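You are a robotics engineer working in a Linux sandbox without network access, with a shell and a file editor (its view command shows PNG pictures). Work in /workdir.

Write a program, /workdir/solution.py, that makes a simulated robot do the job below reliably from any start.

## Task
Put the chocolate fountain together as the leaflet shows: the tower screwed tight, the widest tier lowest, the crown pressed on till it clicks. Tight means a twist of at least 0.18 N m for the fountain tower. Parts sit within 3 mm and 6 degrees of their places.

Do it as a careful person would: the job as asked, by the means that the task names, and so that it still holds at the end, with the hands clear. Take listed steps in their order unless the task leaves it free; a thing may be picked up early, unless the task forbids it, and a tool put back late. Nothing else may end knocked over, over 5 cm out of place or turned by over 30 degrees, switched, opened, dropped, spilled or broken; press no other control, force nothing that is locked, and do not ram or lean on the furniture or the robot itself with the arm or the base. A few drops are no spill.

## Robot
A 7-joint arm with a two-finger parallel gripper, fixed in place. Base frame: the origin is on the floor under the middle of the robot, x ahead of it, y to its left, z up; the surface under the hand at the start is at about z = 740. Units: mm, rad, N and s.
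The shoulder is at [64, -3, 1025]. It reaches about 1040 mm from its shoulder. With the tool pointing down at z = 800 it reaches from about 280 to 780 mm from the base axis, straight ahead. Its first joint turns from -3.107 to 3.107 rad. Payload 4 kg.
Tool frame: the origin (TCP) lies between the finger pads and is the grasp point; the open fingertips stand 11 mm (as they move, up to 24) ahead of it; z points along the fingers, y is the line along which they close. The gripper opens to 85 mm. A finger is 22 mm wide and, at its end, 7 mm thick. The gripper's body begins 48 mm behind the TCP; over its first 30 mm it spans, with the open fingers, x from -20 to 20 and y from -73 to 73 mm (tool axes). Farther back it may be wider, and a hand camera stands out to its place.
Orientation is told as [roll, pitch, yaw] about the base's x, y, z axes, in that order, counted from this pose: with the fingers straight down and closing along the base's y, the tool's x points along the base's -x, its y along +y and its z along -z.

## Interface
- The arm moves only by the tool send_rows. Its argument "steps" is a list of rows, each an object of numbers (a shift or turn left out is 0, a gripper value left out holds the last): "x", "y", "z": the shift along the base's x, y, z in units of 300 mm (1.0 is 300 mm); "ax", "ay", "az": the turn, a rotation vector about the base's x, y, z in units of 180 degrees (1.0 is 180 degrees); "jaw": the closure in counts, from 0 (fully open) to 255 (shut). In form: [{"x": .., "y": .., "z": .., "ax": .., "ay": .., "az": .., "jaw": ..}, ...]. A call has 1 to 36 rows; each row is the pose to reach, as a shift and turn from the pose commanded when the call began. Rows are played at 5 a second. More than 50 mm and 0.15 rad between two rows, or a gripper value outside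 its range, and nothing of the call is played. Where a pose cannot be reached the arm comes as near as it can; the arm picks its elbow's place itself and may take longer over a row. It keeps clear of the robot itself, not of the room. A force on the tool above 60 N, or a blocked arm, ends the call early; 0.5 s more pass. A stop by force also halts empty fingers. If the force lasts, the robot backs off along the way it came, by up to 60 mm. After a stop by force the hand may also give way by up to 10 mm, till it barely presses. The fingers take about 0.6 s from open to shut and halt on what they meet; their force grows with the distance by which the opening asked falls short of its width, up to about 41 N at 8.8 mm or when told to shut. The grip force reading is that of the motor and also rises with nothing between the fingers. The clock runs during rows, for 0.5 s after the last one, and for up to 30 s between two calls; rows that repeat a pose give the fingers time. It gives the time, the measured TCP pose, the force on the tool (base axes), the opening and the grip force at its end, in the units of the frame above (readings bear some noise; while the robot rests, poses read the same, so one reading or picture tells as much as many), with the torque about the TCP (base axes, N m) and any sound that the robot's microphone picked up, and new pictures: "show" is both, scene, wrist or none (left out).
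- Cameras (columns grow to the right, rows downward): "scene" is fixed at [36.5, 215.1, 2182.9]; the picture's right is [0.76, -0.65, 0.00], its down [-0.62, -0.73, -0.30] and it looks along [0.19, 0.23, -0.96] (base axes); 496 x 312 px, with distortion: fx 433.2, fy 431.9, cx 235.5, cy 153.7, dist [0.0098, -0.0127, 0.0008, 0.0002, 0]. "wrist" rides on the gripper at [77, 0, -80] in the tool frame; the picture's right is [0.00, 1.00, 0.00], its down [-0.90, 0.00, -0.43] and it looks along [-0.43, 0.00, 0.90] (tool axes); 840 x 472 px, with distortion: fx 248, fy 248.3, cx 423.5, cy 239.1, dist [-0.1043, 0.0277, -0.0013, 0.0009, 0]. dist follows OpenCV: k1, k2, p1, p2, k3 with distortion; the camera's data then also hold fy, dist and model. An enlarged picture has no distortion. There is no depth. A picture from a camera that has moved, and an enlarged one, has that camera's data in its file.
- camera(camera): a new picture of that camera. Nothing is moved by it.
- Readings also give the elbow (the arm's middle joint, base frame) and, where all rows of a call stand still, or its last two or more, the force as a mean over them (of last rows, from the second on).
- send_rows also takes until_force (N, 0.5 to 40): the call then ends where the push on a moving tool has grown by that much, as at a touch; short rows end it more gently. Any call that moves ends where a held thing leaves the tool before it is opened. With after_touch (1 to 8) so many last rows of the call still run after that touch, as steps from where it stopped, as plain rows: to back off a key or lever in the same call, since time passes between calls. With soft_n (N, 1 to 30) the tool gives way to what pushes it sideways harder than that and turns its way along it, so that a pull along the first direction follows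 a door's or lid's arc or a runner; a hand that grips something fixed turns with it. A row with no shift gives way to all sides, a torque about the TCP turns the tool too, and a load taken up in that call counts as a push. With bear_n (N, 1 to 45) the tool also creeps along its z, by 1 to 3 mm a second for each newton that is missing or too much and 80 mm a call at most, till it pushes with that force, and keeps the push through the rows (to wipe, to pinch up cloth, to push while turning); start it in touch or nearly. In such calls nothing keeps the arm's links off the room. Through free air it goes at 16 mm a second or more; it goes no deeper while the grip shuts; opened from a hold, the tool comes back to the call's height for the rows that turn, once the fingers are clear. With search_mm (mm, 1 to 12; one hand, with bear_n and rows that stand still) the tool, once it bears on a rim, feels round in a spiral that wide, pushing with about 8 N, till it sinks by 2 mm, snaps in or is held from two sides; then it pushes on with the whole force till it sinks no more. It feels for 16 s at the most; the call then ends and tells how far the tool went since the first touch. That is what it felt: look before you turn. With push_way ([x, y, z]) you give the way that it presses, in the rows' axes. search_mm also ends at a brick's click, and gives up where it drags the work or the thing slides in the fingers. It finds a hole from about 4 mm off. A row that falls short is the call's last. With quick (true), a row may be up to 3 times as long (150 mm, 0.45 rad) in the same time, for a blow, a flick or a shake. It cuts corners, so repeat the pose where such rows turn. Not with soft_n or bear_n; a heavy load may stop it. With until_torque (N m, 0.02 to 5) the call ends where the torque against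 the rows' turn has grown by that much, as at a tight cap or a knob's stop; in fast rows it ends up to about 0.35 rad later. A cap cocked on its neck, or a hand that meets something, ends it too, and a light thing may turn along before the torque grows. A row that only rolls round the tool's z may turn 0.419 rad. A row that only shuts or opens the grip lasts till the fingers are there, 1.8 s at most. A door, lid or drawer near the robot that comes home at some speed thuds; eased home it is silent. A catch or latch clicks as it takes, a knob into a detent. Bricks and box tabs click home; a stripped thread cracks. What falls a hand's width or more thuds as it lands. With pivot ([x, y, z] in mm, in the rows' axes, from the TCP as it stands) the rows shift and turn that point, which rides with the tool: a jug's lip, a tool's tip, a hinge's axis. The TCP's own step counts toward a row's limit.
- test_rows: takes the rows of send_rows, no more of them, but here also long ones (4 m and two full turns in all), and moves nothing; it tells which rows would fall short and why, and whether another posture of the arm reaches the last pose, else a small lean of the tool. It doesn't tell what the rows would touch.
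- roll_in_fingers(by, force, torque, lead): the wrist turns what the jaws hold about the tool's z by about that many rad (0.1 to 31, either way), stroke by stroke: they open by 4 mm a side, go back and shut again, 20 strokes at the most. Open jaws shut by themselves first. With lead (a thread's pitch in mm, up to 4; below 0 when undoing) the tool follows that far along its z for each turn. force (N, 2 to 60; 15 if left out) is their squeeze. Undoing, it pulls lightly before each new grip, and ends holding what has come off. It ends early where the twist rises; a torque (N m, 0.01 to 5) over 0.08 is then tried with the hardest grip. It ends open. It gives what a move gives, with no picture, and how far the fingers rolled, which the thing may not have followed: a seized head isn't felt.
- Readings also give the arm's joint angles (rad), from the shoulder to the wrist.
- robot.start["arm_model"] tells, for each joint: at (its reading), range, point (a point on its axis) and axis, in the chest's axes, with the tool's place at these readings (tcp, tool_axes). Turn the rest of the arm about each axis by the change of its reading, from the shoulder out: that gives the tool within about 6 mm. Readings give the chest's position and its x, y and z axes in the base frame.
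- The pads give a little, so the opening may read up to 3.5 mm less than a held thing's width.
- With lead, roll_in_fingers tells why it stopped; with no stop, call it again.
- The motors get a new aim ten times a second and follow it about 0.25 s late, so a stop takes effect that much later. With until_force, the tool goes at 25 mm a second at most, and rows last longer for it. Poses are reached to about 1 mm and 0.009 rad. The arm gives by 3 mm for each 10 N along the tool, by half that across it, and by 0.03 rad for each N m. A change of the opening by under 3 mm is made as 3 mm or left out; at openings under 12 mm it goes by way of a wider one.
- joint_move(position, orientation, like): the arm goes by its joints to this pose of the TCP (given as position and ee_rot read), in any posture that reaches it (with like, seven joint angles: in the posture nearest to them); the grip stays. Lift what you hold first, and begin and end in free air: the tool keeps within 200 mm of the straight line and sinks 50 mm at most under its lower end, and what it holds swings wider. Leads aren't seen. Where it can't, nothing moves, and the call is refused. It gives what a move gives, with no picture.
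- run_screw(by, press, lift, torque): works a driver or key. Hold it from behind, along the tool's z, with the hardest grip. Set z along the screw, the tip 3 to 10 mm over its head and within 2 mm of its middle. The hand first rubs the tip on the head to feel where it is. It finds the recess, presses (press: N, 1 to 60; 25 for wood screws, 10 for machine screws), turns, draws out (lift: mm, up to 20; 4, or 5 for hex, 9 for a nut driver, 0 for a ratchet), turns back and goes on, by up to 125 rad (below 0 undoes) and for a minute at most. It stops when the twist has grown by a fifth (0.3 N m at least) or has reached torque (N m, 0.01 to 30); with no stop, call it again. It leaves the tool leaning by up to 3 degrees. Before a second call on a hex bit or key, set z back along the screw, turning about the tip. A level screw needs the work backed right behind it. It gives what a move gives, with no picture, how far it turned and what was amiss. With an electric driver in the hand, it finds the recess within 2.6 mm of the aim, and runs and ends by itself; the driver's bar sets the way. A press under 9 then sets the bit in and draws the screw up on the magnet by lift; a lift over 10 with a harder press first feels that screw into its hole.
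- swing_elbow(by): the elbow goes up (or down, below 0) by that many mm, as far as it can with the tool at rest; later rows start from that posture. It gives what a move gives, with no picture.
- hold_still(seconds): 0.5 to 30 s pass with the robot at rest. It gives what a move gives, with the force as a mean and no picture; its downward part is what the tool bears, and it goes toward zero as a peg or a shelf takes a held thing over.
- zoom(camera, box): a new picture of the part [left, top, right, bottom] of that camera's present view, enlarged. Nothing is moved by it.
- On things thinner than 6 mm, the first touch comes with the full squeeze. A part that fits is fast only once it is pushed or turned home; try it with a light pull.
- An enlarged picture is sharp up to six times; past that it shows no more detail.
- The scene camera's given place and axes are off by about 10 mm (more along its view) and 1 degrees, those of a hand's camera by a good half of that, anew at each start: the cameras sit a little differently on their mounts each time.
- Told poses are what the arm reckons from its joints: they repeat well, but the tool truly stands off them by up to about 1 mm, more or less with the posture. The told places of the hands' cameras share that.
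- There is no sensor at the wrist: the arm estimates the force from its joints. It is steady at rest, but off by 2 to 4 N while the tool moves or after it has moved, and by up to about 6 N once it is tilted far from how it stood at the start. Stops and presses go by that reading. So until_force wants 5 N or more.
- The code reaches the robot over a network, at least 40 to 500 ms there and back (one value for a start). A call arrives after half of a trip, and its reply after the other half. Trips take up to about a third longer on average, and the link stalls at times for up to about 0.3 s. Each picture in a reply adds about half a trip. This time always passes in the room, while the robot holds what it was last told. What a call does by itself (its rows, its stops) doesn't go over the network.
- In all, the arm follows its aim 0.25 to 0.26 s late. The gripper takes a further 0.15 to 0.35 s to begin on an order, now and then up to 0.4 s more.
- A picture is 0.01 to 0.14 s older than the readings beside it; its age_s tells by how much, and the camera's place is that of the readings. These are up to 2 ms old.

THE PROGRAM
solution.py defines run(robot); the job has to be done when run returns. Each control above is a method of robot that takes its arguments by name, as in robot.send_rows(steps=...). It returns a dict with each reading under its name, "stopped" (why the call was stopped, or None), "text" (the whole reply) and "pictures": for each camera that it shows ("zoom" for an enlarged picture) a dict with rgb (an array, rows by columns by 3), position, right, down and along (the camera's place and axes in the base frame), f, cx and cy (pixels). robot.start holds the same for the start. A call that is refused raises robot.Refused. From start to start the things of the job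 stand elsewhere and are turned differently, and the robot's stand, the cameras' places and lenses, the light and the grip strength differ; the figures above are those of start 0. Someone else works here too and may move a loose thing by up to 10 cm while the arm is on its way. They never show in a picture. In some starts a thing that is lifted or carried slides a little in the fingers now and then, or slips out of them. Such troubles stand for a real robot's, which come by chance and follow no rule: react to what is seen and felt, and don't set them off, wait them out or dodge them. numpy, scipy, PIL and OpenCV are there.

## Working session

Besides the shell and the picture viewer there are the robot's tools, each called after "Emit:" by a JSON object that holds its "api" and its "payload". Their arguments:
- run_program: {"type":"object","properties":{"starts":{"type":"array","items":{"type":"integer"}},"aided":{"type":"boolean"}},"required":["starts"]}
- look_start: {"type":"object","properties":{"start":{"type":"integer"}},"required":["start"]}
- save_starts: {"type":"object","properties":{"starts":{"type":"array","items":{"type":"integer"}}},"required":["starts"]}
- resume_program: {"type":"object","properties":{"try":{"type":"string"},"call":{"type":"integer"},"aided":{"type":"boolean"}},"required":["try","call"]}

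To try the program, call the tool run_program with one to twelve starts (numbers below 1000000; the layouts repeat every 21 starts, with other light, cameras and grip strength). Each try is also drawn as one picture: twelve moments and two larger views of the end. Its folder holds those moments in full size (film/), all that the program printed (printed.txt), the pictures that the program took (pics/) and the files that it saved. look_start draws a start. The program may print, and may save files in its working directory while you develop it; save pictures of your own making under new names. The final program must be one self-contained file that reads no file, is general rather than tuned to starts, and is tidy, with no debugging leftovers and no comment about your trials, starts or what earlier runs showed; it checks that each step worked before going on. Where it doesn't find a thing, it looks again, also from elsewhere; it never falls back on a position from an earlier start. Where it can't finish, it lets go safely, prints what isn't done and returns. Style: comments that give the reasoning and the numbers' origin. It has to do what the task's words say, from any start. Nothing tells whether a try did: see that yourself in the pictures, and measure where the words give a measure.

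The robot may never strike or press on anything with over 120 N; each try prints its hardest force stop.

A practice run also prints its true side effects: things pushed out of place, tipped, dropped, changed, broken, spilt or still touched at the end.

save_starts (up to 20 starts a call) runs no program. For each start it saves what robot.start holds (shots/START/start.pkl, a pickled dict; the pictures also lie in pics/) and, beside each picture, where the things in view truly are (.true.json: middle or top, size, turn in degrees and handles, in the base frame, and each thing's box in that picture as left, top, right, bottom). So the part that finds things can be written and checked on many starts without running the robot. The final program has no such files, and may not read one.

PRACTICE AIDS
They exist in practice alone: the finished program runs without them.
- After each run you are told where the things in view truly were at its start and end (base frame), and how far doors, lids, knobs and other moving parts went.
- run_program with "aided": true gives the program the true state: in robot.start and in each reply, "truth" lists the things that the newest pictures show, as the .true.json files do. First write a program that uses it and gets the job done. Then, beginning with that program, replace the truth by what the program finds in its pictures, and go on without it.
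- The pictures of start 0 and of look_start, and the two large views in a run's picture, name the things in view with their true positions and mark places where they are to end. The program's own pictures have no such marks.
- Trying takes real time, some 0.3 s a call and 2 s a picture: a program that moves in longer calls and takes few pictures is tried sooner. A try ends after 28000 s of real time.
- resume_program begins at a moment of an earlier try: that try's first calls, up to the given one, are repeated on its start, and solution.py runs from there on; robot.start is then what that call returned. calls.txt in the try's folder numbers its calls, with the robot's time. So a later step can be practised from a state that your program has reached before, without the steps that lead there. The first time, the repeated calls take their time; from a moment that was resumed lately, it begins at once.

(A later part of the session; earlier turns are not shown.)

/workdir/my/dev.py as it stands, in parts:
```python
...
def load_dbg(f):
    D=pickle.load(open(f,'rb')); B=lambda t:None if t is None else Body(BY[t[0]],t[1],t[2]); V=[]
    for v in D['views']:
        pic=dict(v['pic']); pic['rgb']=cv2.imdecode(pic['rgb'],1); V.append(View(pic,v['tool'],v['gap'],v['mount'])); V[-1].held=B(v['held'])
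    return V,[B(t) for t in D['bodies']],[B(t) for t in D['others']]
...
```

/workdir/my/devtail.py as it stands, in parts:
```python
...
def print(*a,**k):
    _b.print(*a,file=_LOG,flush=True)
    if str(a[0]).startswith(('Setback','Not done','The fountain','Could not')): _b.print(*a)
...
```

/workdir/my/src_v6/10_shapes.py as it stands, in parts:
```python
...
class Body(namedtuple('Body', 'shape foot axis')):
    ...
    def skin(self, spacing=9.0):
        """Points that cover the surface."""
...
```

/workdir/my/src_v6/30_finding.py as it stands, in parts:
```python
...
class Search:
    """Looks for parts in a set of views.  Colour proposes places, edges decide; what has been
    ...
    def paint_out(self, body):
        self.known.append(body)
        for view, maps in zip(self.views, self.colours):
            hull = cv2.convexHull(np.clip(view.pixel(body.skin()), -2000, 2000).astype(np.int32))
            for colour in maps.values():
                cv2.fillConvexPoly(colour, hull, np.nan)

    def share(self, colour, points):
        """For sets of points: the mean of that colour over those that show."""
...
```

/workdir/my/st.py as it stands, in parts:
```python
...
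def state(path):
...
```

```bash
cd /workdir && grep -A600 "DROP auger" runs/039_start66/log.txt | grep -v -E "dbg|vantage|route|touch|held|rummage|^stack|TRUTH" | cut -c1-150 | head -70;  grep "TRUTH spiral" runs/039_start66/log.txt | tail -1
```

```text
DROP auger at [ 465.38  293.27 1154.21] frac 0.57 motor [281.78 303.43 752.  ]
  NOTE 515.2 thud, thud None [ 441.9  296.6 1264.4] 24.4
LANDED spiral auger [592.0, 364.0, 763.0] [749.0, 777.0] tilt 90
Setback: practice drop of the auger.
== checkpoint 207 auger t=520 real 575
  found auger foot [681.9 399.8 762.9] tilt 89.8 az -159 0.66
  found spacer sleeve foot [486.2 371.2 752.6] tilt 1.6 az -105 0.67
missing []
== checkpoint 219 auger t=541 real 610
grip auger False 4.42 tilt 90.0 [-65.     0.    17.81] open 40
  seen auger foot [682.1 399.2 762.1] tilt 89.5 az -159 moved [ 0.16 -0.42 -0.17] 0.65 1.0 0.76
  seen auger foot [682.  399.4 760.4] tilt 88.8 az -159 moved [-0.07  0.06 -0.56] 0.61 0.99 0.76
  gap 21.6 44.9 [0.4, 0.6, 0.6]
  lifted [  0.84 -29.17  60.03]
  wider 0.48 0.77
  down stopped in row 14: the force o [-0.56 -1.34  0.86]
== checkpoint 241 auger t=620 real 694
grip auger True 1.65 tilt 75.0 [-188.81    0.     63.67] open 32
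  seen auger foot [602.2 311.3 751.6] tilt 4.3 az -113 moved [-4.52 -2.61 -0.67] 0.47 0.32 0.9
Setback: the auger is no longer where it was.
== checkpoint 247 auger t=632 real 714
  found auger foot [599.  300.3 813.9] tilt 109.5 az 85 0.75
missing []
== checkpoint 259 auger t=657 real 792
grip auger False 3.23 tilt 90.0 [-65.     0.    17.81] open 40
  seen auger foot [599.8 299.5 812.4] tilt 108.8 az 85 moved [ 0.76 -0.36 -0.22] 0.48 0.48 0.69
Setback: the auger is no longer where it was.
== checkpoint 265 auger t=698 real 826
missing ['auger']
  on stack [-2.13  0.07 -9.1 ] 0.77 0.45 0.45 0.42
missing ['auger']
missing ['auger']
== checkpoint 301 auger t=832 real 1284
Setback: the auger is not to be seen.
== checkpoint 302 auger t=832 real 1296
missing ['auger']
  on stack [ 1.11  0.52 -9.22] 0.35 0.42 0.42 0.42
missing ['auger']
missing ['auger']
== checkpoint 337 auger t=995 real 1756
Setback: the auger is not to be seen.
== checkpoint 338 auger t=995 real 1765
missing ['auger']
  on stack [ 0.92  1.1  -9.31] 0.47 0.42 0.42 0.42
  found auger foot [572.6 609.  759.1] tilt 92.9 az -75 0.42
missing []
== checkpoint 363 auger t=1106 real 1936
grip auger True 7.05 tilt 90.0 [-197.      0.     18.08] open 32
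  seen auger foot [564.3 612.5 756.3] tilt 90.7 az -76 moved [-11.38   2.63   1.12] 0.31 0.46 1.0
Setback: the auger is no longer where it was.
== checkpoint 370 auger t=1149 real 1960
missing ['auger']
  on stack [-1.19 -0.96 -9.13] 0.48 0.4 0.4 0.42
missing ['auger']
  found auger foot [484.4 544.7 752.9] tilt 90.0 az -50 0.52
missing []
== checkpoint 408 auger t=1291 real 2235
Setback: there is no room to grip the auger.
== checkpoint 409 auger t=1291 real 2253
missing ['auger']
  on stack [ 1.9   5.27 -9.23] 1.77 0.48 0.48 0.42
missing ['auger']
  found auger foot [496.5 534.5 751.1] tilt 90.0 az -51 0.52
missing []
== checkpoint 444 auger t=1454 real 2499
Setback: there is no room to grip the auger.
== checkpoint 445 auger t=1454 real 2517
missing ['auger']
  on stack [ 1.08  2.89 -9.41] 0.98 0.45 0.45 0.42
  found auger foot [571.8 624.9 752. ] tilt 88.2 az -76 0.42
  TRUTH spiral auger [609.0, 396.0, 780.0] [734.0, 827.0] tilt 110 yaw 170.0
```

```bash
cd /workdir && grep -A40 "DROP auger" runs/039_start66/log.txt | sed -n 12,45p | cut -c1-170; ls runs/039_start66/dbg | sed -n 40,60p; cat my/mont.py; sed -n 225,250p runs/039_start66/calls.txt | cut -c1-200
```

```text
    [dbg 038 survey]
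== checkpoint 219 auger t=541 real 610
grip auger False 4.42 tilt 90.0 [-65.     0.    17.81] open 40
  seen auger foot [682.1 399.2 762.1] tilt 89.5 az -159 moved [ 0.16 -0.42 -0.17] 0.65 1.0 0.76
    [dbg 039 take]
  seen auger foot [682.  399.4 760.4] tilt 88.8 az -159 moved [-0.07  0.06 -0.56] 0.61 0.99 0.76
    [dbg 040 take]
  gap 21.6 44.9 [0.4, 0.6, 0.6]
  lifted [  0.84 -29.17  60.03]
  wider 0.48 0.77
  held [32.03 -3.71 51.55] [-0.2  44.56  1.38] y -1.7 0.03 0.77 0.77
    [dbg 041 held]
  route 1 [0.21 0.5  0.56 0.75 1.42 0.57 0.83]
  held [-0.06 -0.59 -0.1 ] [-0.08  0.   -0.06] y -2.47 0.03 0.81 0.81
    [dbg 042 held]
  touch stopped in row 14: the force on the tool [-0.56 -1.34  6.86] [-0.8, -0.5, 0.4] [-0.27, -0.2, 0.0]
  down stopped in row 14: the force o [-0.56 -1.34  0.86]
== checkpoint 241 auger t=620 real 694
grip auger True 1.65 tilt 75.0 [-188.81    0.     63.67] open 32
  seen auger foot [602.2 311.3 751.6] tilt 4.3 az -113 moved [-4.52 -2.61 -0.67] 0.47 0.32 0.9
    [dbg 043 take]
Setback: the auger is no longer where it was.
  TRUTH fountain motor [283.0, 304.0, 806.0] [752.0, 860.0] tilt 0 yaw 136.0
  TRUTH spiral auger [609.0, 396.0, 780.0] [734.0, 827.0] tilt 110 yaw 170.0
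== checkpoint 247 auger t=632 real 714
stack 0.53 0.82 [-0.03 -0.05 -0.03]
  rummage auger 1963498
  found auger foot [599.  300.3 813.9] tilt 109.5 az 85 0.75
missing []
    [dbg 044 survey]
017_held.pkl
017_held0.jpg
018_guide.pkl
018_guide0.jpg
018_guide1.jpg
019_held.pkl
019_held0.jpg
020_held.pkl
020_held0.jpg
021_check.pkl
021_check0.jpg
022_take.pkl
022_take0.jpg
023_take.pkl
023_take0.jpg
024_held.pkl
024_held0.jpg
025_held.pkl
025_held0.jpg
026_guide.pkl
026_guide0.jpg
import sys,cv2,numpy as np,os
# usage: mont.py out cols scale rot files...
out,cols,sc,rot=sys.argv[1],int(sys.argv[2]),float(sys.argv[3]),int(sys.argv[4])
ims=[]
for f in sys.argv[5:]:
    im=cv2.imread(f)
    if rot: im=im[::-1,::-1].copy()
    im=cv2.resize(im,None,fx=sc,fy=sc,interpolation=cv2.INTER_AREA)
    cv2.putText(im,os.path.basename(f)[:-4],(3,14),0,0.5,(0,255,255),1)
    ims.append(im)
H=max(i.shape[0] for i in ims);W=max(i.shape[1] for i in ims)
ims=[cv2.copyMakeBorder(i,0,H-i.shape[0],0,W-i.shape[1],0) for i in ims]
while len(ims)%cols: ims.append(np.zeros_like(ims[0]))
cv2.imwrite(out,np.vstack([np.hstack(ims[i:i+cols]) for i in range(0,len(ims),cols)]))
225 584.9 s joint_move
226 585.2 s zoom
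227 588.3 s send_rows
228 588.7 s zoom
229 592.4 s send_rows
230 593.8 s send_rows
231 597.5 s send_rows
232 597.8 s zoom
233 601.6 s joint_move
234 604.3 s joint_move
235 607.2 s joint_move
236 607.5 s zoom
237 612.5 s send_rows
238 613.7 s send_rows
239 617.4 s send_rows
240 618.8 s send_rows
241 620.5 s send_rows
242 624.8 s send_rows
243 627.0 s joint_move
244 629.2 s joint_move
245 631.5 s joint_move
246 631.8 s zoom
247 633.0 s camera
248 635.1 s send_rows
249 638.1 s joint_move
250 641.0 s joint_move
```

```bash
cd /workdir && D=runs/039_start66/dbg; python3 my/mont.py my/m.png 2 0.7 0 $D/040_take0.jpg $D/041_held0.jpg $D/042_held0.jpg $D/043_take0.jpg
```

```text
(no output)
```

View /workdir/my/m.png

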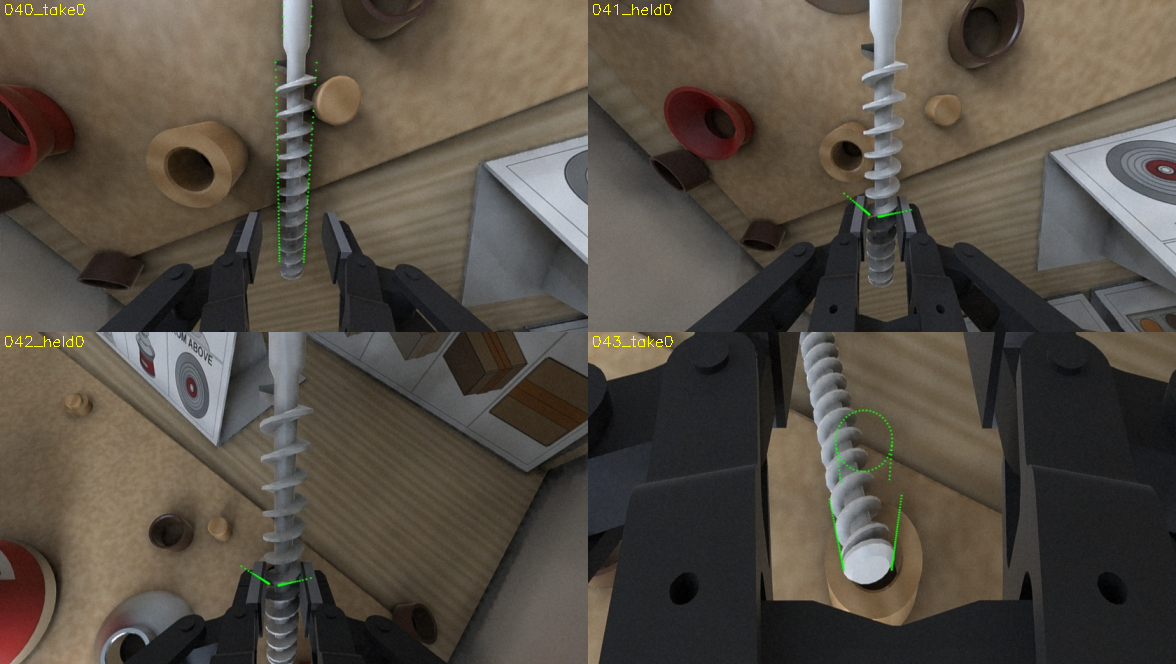

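```bash
cd /workdir && cat my/rb.py my/devtail.py my/dev.py my/st.py; grep -l "LANDED" runs/*/log.txt | while read f; do grep -H LANDED $f | sed 's#runs/##; s#/log.txt:LANDED##'; done | grep -v "tilt 0$" | cut -c1-130
```

```text
# rummage bench: rb.py RUN_start[:round] ...   uses the first full survey after the last drop
exec(open('/workdir/my/bench.py').read())
def case(d):
    L=lines(d); k=max(i for i,l in enumerate(L) if l.startswith('LANDED')); m=re.match(r'LANDED (.*?) \[(.*?)\] .* tilt (\d+)',L[k]); T=(np.array(eval(m[2])),int(m[3])); sh=SHAPES[m[1]]
    P=[]
    for l in L[k:]:
        m=re.search(r'dbg (\d+) survey',l)
        if m: P.append(m[1])
        m=re.match(r'== checkpoint (\d+)',l)
        if m and P: return sh,T,P,int(m[1])
if __name__=='__main__':
  for a in sys.argv[1:]:
    d,_,r=a.partition(':'); sh,T,P,n=case(d); p=P[int(r or -1)]
    V,B,_=load_dbg('/workdir/runs/%s/dbg/%s_survey.pkl'%(d,p)); pl=state('%s/state_%03d.pkl'%(d,n)).planner
    known=[b for b in B if not (b.shape is sh and np.linalg.norm(b.middle-T[0])<20)]+pl.bench.fixtures()[2:]
    S=Search(V,pl.bench,known); t=time.time(); F=S.rummage(sh); M,A,me=S.cands
    dd=np.linalg.norm(M-T[0],axis=1); e=np.abs(np.degrees(np.arccos(A[:,2]))-T[1]); ok=(dd<12)&(e<15)
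    print(d,sh.name,T,len(V),'views %.0fs'%(time.time()-t),len(M),'true cand', 'none' if not ok.any() else '%.2f rank %d'%(me[ok].max(),(me>me[ok].max()).sum()))
    print('   ',' | '.join('%.2f>%.2f c%.2f t%.0f E%.0f'%(s,f.merit,S.share(sh.colour,f.body.skin()[None,:3000])[0],np.degrees(angle(f.body.axis,UP)),np.linalg.norm(f.body.middle-T[0])) for s,f in sorted(zip(S.scores,F),key=lambda x:-x[1].merit)[:6]))
    f=max(F,key=lambda f:f.merit); sheet([draw(v,[f.body],known) for v in V],3,'my/r_%s.png'%d,0.6)

# ---- development helpers
np.set_printoptions(precision=2,suppress=True,linewidth=170)
import time as _time
_T0=_time.time(); _N=[0]
import builtins as _b
_LOG=open('log.txt','a')
def print(*a,**k):
    _b.print(*a,file=_LOG,flush=True)
    if str(a[0]).startswith(('Setback','Not done','The fountain','Could not')): _b.print(*a)
def log(*a): print(*[np.round(x,2) if isinstance(x,(float,np.floating,np.ndarray)) else x for x in a])
def show(b): return '%s foot %s tilt %.1f az %.0f'%(b.shape.name,b.foot.round(1),np.degrees(angle(b.axis,UP)),np.degrees(np.arctan2(b.axis[1],b.axis[0])))
def dbg(name,views,bodies,others=()):
    import pickle,os
    os.makedirs('dbg',exist_ok=True)
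    _N[0]+=1
    for k,view in enumerate(views):
        im=view.rgb.copy()
        for b in bodies:
            _,uv,_,_=view.edges_of(b,[o for o in list(bodies)+list(others) if o is not b],96)
            for q in uv: cv2.circle(im,tuple(np.round(q*16).astype(int)),12,(0,255,0),-1,cv2.LINE_AA,4)
        cv2.imwrite('dbg/%03d_%s%d.jpg'%(_N[0],name,k),im[...,::-1])
    pk=lambda b:None if b is None else (b.shape.name,b.foot,b.axis)
    pickle.dump(dict(views=[dict(pic=dict(rgb=cv2.imencode('.png',v.rgb)[1],position=v.told_eye,right=v.told_axes[0],down=v.told_axes[1],along=v.told_axes[2],f=v.f,cx=v.centre[0],cy=v.centre[1]),tool=v.tool,gap=v.gap,mount=v.mount.copy(),held=pk(v.held)) for v in views],bodies=[pk(b) for b in bodies],others=[pk(b) for b in others]),open('dbg/%03d_%s.pkl'%(_N[0],name),'wb'))
    print('    [dbg %03d %s]'%(_N[0],name))
def truth(job,shape):
    if 'truth' not in job.arm.robot.start: return
    T=job.arm.robot.camera(camera='wrist').get('truth',[])
    for t in T:
        if shape is None or shape.name in t['name'] and (shape.name!='wide tier' or t['name']=='wide tier') or 'motor' in t['name']: print('  TRUTH',t['name'],t['centre'],t['foot_top_z'],'tilt',t['tilt'],'yaw',t['yaw'])
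def sound(arm): return [l for l in arm.reply['text'].splitlines() if any(w in l for w in ('sound','heard','click','thud'))]
import pickle as _pk
class Counter:
    def __init__(s,robot,n=0): s._r=robot; s.n=n; s.start=robot.start; s.Refused=robot.Refused
    def __getattr__(s,k):
        f=getattr(s._r,k)
        def g(**kw):
            s.n+=1; return f(**kw)
        return g
def _names():
    d={k:v for k,v in globals().items() if isinstance(v,(type,Shape)) and k not in('tier','Rotation')}
    d.update({'T%d'%i:t for i,t in enumerate(TIERS)}); return d
def checkpoint(job,name):
    ids={id(v):k for k,v in _names().items()}
    class P(_pk.Pickler):
        def persistent_id(s,o): return 'ROBOT' if isinstance(o,Counter) or o is job.mishaps else ids.get(id(o))
    n=job.arm.robot.n
    with open('state_%03d.pkl'%n,'wb') as f: P(f).dump(job)
    print('== checkpoint',n,name,'t=%.0f'%job.arm.reply.get('clock',0),'real %.0f'%(_time.time()-_T0))
def restore(robot,path):
    N=_names(); N['ROBOT']=Counter(robot,int(path[-7:-4]))
    class U(_pk.Unpickler):
        def persistent_load(s,k): return N[k]
    job=U(open(path,'rb')).load()
    if not hasattr(job,'sure'): job.sure=job._sure; job.planner.bumps=[]; job.steps=STEPS[-len(job.steps):]
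    job.mishaps=Trouble,robot.Refused,ValueError,IndexError,cv2.error
    if not hasattr(job.arm,'slipped'): job.arm.slipped=False
    if not hasattr(job.planner,'lost'): job.planner.lost=[]
    return job
_run=run
def run(robot): _run(Counter(robot))
# development helpers: loads the sources and draws overlays
import glob,pickle,sys,os,time
for _f in sorted(glob.glob('/workdir/src/*.py')): exec(compile(open(_f).read(),_f,'exec'))
np.set_printoptions(precision=2,suppress=True,linewidth=170)
def draw(view,bodies,others=(),crop=None,col=(0,255,0),im=None):
    im=view.rgb.copy() if im is None else im
    for b in bodies:
        _,uv,_,_=view.edges_of(b,[o for o in list(bodies)+list(others) if o is not b],96)
        for q in uv: cv2.circle(im,tuple(np.round(q*16).astype(int)),10,col,-1,cv2.LINE_AA,4)
    return im
def sheet(ims,cols,name='my/m.png',sc=1):
    ims=[cv2.resize(i,None,fx=sc,fy=sc,interpolation=cv2.INTER_AREA) if sc!=1 else i for i in ims]
    H=max(i.shape[0] for i in ims);W=max(i.shape[1] for i in ims)
    ims=[cv2.copyMakeBorder(i,0,H-i.shape[0],0,W-i.shape[1],0) for i in ims]
    while len(ims)%cols: ims.append(np.zeros_like(ims[0]))
    cv2.imwrite('/workdir/'+name,np.vstack([np.hstack(ims[i:i+cols]) for i in range(0,len(ims),cols)])[...,::-1])
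def label(im,t): im=np.ascontiguousarray(im); cv2.putText(im,t,(4,18),0,.6,(255,255,0),2); return im
def show(b): return '%s foot %s tilt %.1f az %.0f'%(b.shape.name,b.foot.round(1),np.degrees(angle(b.axis,UP)),np.degrees(np.arctan2(b.axis[1],b.axis[0])))
def edge_stats(body,views,others=(),reach=2):
    out={}
    for v in views:
        P,uv,n,lab=v.edges_of(body,others,96)
        if len(uv)<3: continue
        off,st=v.find_steps(uv,n,max(3,int(reach*v.scale(body.middle))))
        d=P-body.foot; rad=unit(d-np.outer(d@body.axis,body.axis))
        G=np.c_[((v.pixel(P+.1*rad)-uv)*n).sum(1),((v.pixel(P+.1*body.axis)-uv)*n).sum(1)]*10
        for l in set(lab): out.setdefault(l,[]).append(np.c_[G,off,st][lab==l])
    for l in sorted(out):
        A=np.vstack(out[l]); x=np.zeros(2)
        for _ in range(20):
            r=A[:,2]-A[:,:2]@x; w=np.minimum(A[:,3],.2)/(1+(r/1.0)**2); x=np.linalg.solve(A[:,:2].T@(A[:,:2]*w[:,None])+1e-2*np.eye(2),A[:,:2].T@(w*A[:,2]))
        print('   edge',l,body.shape.section[l%100],'-> ',body.shape.section[l%100]+x,'n',len(A),'inl %.2f'%np.mean((abs(r)<1.2)&(A[:,3]>.03)),'str %.2f'%np.median(A[:,3]))
SHAPES={'fountain motor':MOTOR,'fountain bowl':BOWL,'sealing ring':RING,'spiral auger':AUGER,'spacer sleeve':SLEEVE,'fountain tower':TOWER,'fountain crown':CROWN,**{t.name:t for t in TIERS}}
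MOUNT0=np.array([8.1,4.45,-5.3,*np.radians([-.11,.28,.1])])
def view_of(z,gap=85,mount=MOUNT0):
    R=np.c_[z['right'],z['down'],z['along']]@CAMERA_AXES; R=Rotation.from_matrix(R).as_matrix()
    return View(z,(np.array(z['position'])-R@CAMERA_AT,R),gap,mount)
def log(*a): print(*[np.round(x,2) if isinstance(x,(float,np.floating,np.ndarray)) else x for x in a])
BY={k.name:k for k in list(SHAPES.values())+list(FIXTURES)}
def load_dbg(f):
    D=pickle.load(open(f,'rb')); B=lambda t:None if t is None else Body(BY[t[0]],t[1],t[2]); V=[]
    for v in D['views']:
        pic=dict(v['pic']); pic['rgb']=cv2.imdecode(pic['rgb'],1); V.append(View(pic,v['tool'],v['gap'],v['mount'])); V[-1].held=B(v['held'])
    return V,[B(t) for t in D['bodies']],[B(t) for t in D['others']]
def dbg(*a): pass
# offline: sources + restore of a saved state
exec(open('/workdir/my/dev.py').read())
import pickle as _pk
class Dummy:
    start={}; Refused=type('Refused',(Exception,),{}); n=0
def _names():
    d={k:v for k,v in globals().items() if isinstance(v,(type,Shape)) and k not in('tier','Rotation')}
    d.update({'T%d'%i:t for i,t in enumerate(TIERS)}); return d
def state(path):
    N=_names(); N['ROBOT']=Dummy()
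    class U(_pk.Unpickler):
        def persistent_load(s,k): return N[k]
    job=U(open('/workdir/runs/'+path,'rb')).load()
    if not hasattr(job,'sure'): job.sure=True; job.planner.bumps=[]; job.steps=STEPS[-len(job.steps):]
    if not hasattr(job.arm,'slipped'): job.arm.slipped=False
    if not hasattr(job.planner,'lost'): job.planner.lost=[]
    return job
def truth(*a): pass
def checkpoint(*a): pass
032_start21 sealing ring [274.0, 556.0, 852.0] [839.0, 866.0] tilt 22
032_start23 sealing ring [314.0, 663.0, 763.0] [749.0, 777.0] tilt 20
032_start24 fountain bowl [261.0, 500.0, 778.0] [748.0, 807.0] tilt 4
032_start25 fountain bowl [304.0, 283.0, 812.0] [713.0, 912.0] tilt 43
032_start26 fountain tower [193.0, 460.0, 888.0] [831.0, 946.0] tilt 74
032_start27 sealing ring [303.0, 670.0, 759.0] [751.0, 768.0] tilt 11
032_start28 sealing ring [282.0, 519.0, 755.0] [752.0, 758.0] tilt 180
032_start30 fountain tower [773.0, 19.0, 767.0] [735.0, 799.0] tilt 88
032_start30 narrowest tier [665.0, 6.0, 784.0] [750.0, 817.0] tilt 33
032_start31 fountain bowl [216.0, 594.0, 817.0] [705.0, 929.0] tilt 53
032_start32 spiral auger [417.0, 291.0, 763.0] [748.0, 778.0] tilt 90
039_start55 sealing ring [267.0, 571.0, 763.0] [750.0, 776.0] tilt 21
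039_start55 widest tier [-218.0, 656.0, 18.0] [0.0, 36.0] tilt 180
039_start56 wide tier [293.0, 261.0, 769.0] [752.0, 786.0] tilt 180
039_start57 spacer sleeve [450.0, 471.0, 773.0] [746.0, 800.0] tilt 90
039_start57 spacer sleeve [642.0, 426.0, 758.0] [738.0, 778.0] tilt 24
039_start60 fountain bowl [199.0, 685.0, 780.0] [745.0, 815.0] tilt 6
039_start60 fountain tower [469.0, 256.0, 789.0] [743.0, 835.0] tilt 81
039_start60 widest tier [-424.0, 389.0, 18.0] [0.0, 36.0] tilt 180
039_start61 fountain tower [447.0, 373.0, 772.0] [739.0, 805.0] tilt 92
039_start65 sealing ring [21.0, 796.0, 764.0] [735.0, 794.0] tilt 90
039_start66 sealing ring [344.0, 561.0, 763.0] [749.0, 778.0] tilt 21
039_start66 spiral auger [592.0, 364.0, 763.0] [749.0, 777.0] tilt 90
039_start67 fountain tower [581.0, 220.0, 772.0] [741.0, 803.0] tilt 92
039_start67 spiral auger [475.0, 199.0, 763.0] [747.0, 779.0] tilt 90
```

```bash
cd /workdir && sed -i 's/^def case(d):/def case(d,what=""):/; s/if l.startswith(.LANDED.)); m=/if l.startswith("LANDED") and re.search(what,l)); m=/; s/d,_,r=a.partition(.:.); sh,T,P,n=case(d)/d,r,what=(a.split(":")+["",""])[:3]; sh,T,P,n=case(d,what)/' my/rb.py && (timeout 560 python3 my/rb.py "039_start57:0:sleeve.*tilt 90" 039_start66:0:auger > my/o1.txt 2>&1 & timeout 560 python3 my/rb.py 032_start32:0:auger 039_start67:0:auger > my/o2.txt 2>&1; wait; cat my/o1.txt my/o2.txt)
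```

```text
  rummage spacer sleeve 734899
039_start57 spacer sleeve (array([450., 471., 773.]), 90) 4 views 14s 175940 true cand 0.43 rank 0
    0.43>0.76 c0.89 t89 E2 | 0.40>0.66 c0.89 t98 E3 | 0.31>0.46 c0.08 t80 E201 | 0.33>0.41 c0.15 t12 E193 | 0.30>0.41 c0.79 t90 E4 | 0.36>0.38 c0.62 t12 E8
  rummage auger 1961896
039_start66 auger (array([592., 364., 763.]), 90) 4 views 26s 749115 true cand 0.40 rank 0
    0.40>0.66 c0.78 t90 E4 | 0.38>0.53 c0.75 t88 E4 | 0.38>0.53 c0.72 t93 E18 | 0.37>0.51 c0.10 t88 E89 | 0.36>0.49 c0.68 t90 E33 | 0.37>0.47 c0.57 t171 E127
  rummage auger 1974652
032_start32 auger (array([417., 291., 763.]), 90) 4 views 26s 616824 true cand 0.31 rank 350
    0.33>0.53 c0.01 t101 E248 | 0.35>0.52 c0.01 t86 E254 | 0.33>0.44 c0.02 t94 E216 | 0.33>0.41 c0.02 t84 E233 | 0.33>0.40 c0.02 t89 E245 | 0.34>0.37 c0.02 t94 E208
  rummage auger 1979481
039_start67 auger (array([475., 199., 763.]), 90) 4 views 26s 597989 true cand 0.33 rank 17
    0.33>0.64 c0.69 t90 E3 | 0.33>0.42 c0.03 t89 E267 | 0.34>0.40 c0.05 t85 E267 | 0.33>0.39 c0.06 t84 E280 | 0.32>0.38 c0.05 t89 E327 | 0.33>0.37 c0.06 t93 E264
```

```bash
cd /workdir && (timeout 560 python3 my/rb.py 032_start21:0 032_start25:0 032_start26:0 032_start30:0 032_start31:0 > my/o1.txt 2>&1 & timeout 560 python3 my/rb.py 039_start56:0 039_start65:0 039_start65:1 039_start60:0:tower 039_start61:0 039_start67:0:tower 032_start30:0:tower > my/o2.txt 2>&1; wait; cat my/o1.txt my/o2.txt | grep -v "  rummage")
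```

```text
032_start21 sealing ring (array([274., 556., 852.]), 22) 4 views 13s 176338 true cand 0.46 rank 0
    0.46>0.86 c0.00 t22 E1 | 0.38>0.86 c0.00 t22 E1 | 0.41>0.65 c0.00 t18 E1 | 0.42>0.55 c0.00 t90 E181 | 0.35>0.54 c0.00 t93 E153 | 0.39>0.53 c0.00 t93 E153
032_start25 bowl (array([304., 283., 812.]), 43) 4 views 25s 432516 true cand 0.37 rank 0
    0.37>0.72 c0.78 t43 E1 | 0.31>0.49 c0.00 t62 E282 | 0.29>0.37 c0.02 t61 E230 | 0.28>0.36 c0.13 t102 E295 | 0.27>0.36 c0.14 t102 E295 | 0.27>0.35 c0.13 t99 E299
032_start26 tower (array([193., 460., 888.]), 74) 4 views 27s 608722 true cand 0.40 rank 0
    0.40>0.76 c0.55 t75 E1 | 0.29>0.34 c0.53 t105 E5 | 0.40>0.33 c0.59 t102 E4 | 0.29>0.29 c0.55 t88 E28 | 0.30>0.28 c0.52 t80 E18 | 0.32>0.28 c0.65 t92 E5
032_start30 narrowest tier (array([665.,   6., 784.]), 33) 4 views 11s 153532 true cand 0.36 rank 4
    0.34>0.75 c0.27 t33 E2 | 0.36>0.52 c0.41 t46 E7 | 0.37>0.48 c0.35 t110 E22 | 0.34>0.40 c0.24 t3 E23 | 0.35>0.35 c0.34 t127 E22 | 0.35>0.34 c0.24 t176 E13
032_start31 bowl (array([216., 594., 817.]), 53) 4 views 23s 496905 true cand 0.36 rank 1
    0.36>0.78 c0.63 t52 E0 | 0.30>0.50 c0.51 t128 E41 | 0.37>0.42 c0.52 t126 E41 | 0.30>0.35 c0.06 t113 E284 | 0.30>0.33 c0.31 t64 E91 | 0.29>0.31 c0.00 t94 E346
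039_start56 wide tier (array([293., 261., 769.]), 180) 4 views 10s 105104 true cand 0.41 rank 0
    0.41>0.80 c0.97 t177 E1 | 0.29>0.39 c0.05 t115 E343 | 0.29>0.36 c0.07 t77 E358 | 0.30>0.35 c0.06 t78 E349 | 0.37>0.32 c0.89 t4 E1 | 0.31>0.32 c0.06 t78 E381
039_start65 sealing ring (array([ 21., 796., 764.]), 90) 4 views 14s 176890 true cand 0.30 rank 145
    0.39>0.43 c0.00 t60 E438 | 0.42>0.42 c0.00 t60 E455 | 0.33>0.39 c0.00 t96 E432 | 0.33>0.37 c0.00 t63 E437 | 0.35>0.36 c0.00 t96 E438 | 0.34>0.36 c0.00 t75 E456
Traceback (most recent call last):
  File "/workdir/my/rb.py", line 13, in <module>
    d,r,what=(a.split(":")+["",""])[:3]; sh,T,P,n=case(d,what); p=P[int(r or -1)]
                                                                  ~^^^^^^^^^^^^^^
IndexError: list index out of range
```

```bash
cd /workdir && cat > my/cs.py <<'EOF'
exec(open('/workdir/my/bench.py').read().split("if __name__")[0])
out={}
for d in sorted(glob.glob('/workdir/runs/03[589]_start*')):
    d=d.split('/')[-1]
    f=sorted(glob.glob('/workdir/runs/%s/dbg/*_survey.pkl'%d))
    st=sorted(glob.glob('/workdir/runs/%s/state_*.pkl'%d))
    if not f or len(st)<2: continue
    V,B,_=load_dbg(f[0]); pl=state('/'.join(st[1].split('/')[-2:])).planner
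    if pl.bench is None: continue
    S=Search(V,pl.bench,B[:3])
    for b in B[3:]:
        c=S.share(b.shape.colour,b.skin()[None])[0]; S.paint_out(b)
        out.setdefault((b.shape.name,bool(b.axis[2]>0.7)),[]).append(c)
for k,v in out.items(): print(k,len(v),np.sort(v)[:6],np.median(v).round(2))
EOF
python3 my/cs.py
```

```text
('bowl', True) 34 [0.8  0.84 0.85 0.88 0.89 0.91] 0.95
('sealing ring', True) 34 [0.6  0.62 0.63 0.64 0.65 0.65] 0.68
('crown', True) 34 [0.79 0.81 0.83 0.87 0.87 0.87] 0.96
('widest tier', True) 34 [0.76 0.77 0.78 0.79 0.79 0.8 ] 0.85
('wide tier', True) 34 [0.68 0.71 0.71 0.74 0.75 0.76] 0.82
('narrow tier', True) 34 [0.6  0.6  0.63 0.63 0.63 0.65] 0.76
('narrowest tier', True) 34 [0.45 0.45 0.54 0.65 0.65 0.65] 0.74
('auger', True) 34 [0.88 0.94 0.94 0.94 0.96 0.96] 0.97
('tower', False) 32 [0.52 0.64 0.66 0.67 0.69 0.7 ] 0.76
('spacer sleeve', True) 100 [0.72 0.74 0.75 0.75 0.75 0.77] 0.89
('tower', True) 1 [0.41] 0.41
```

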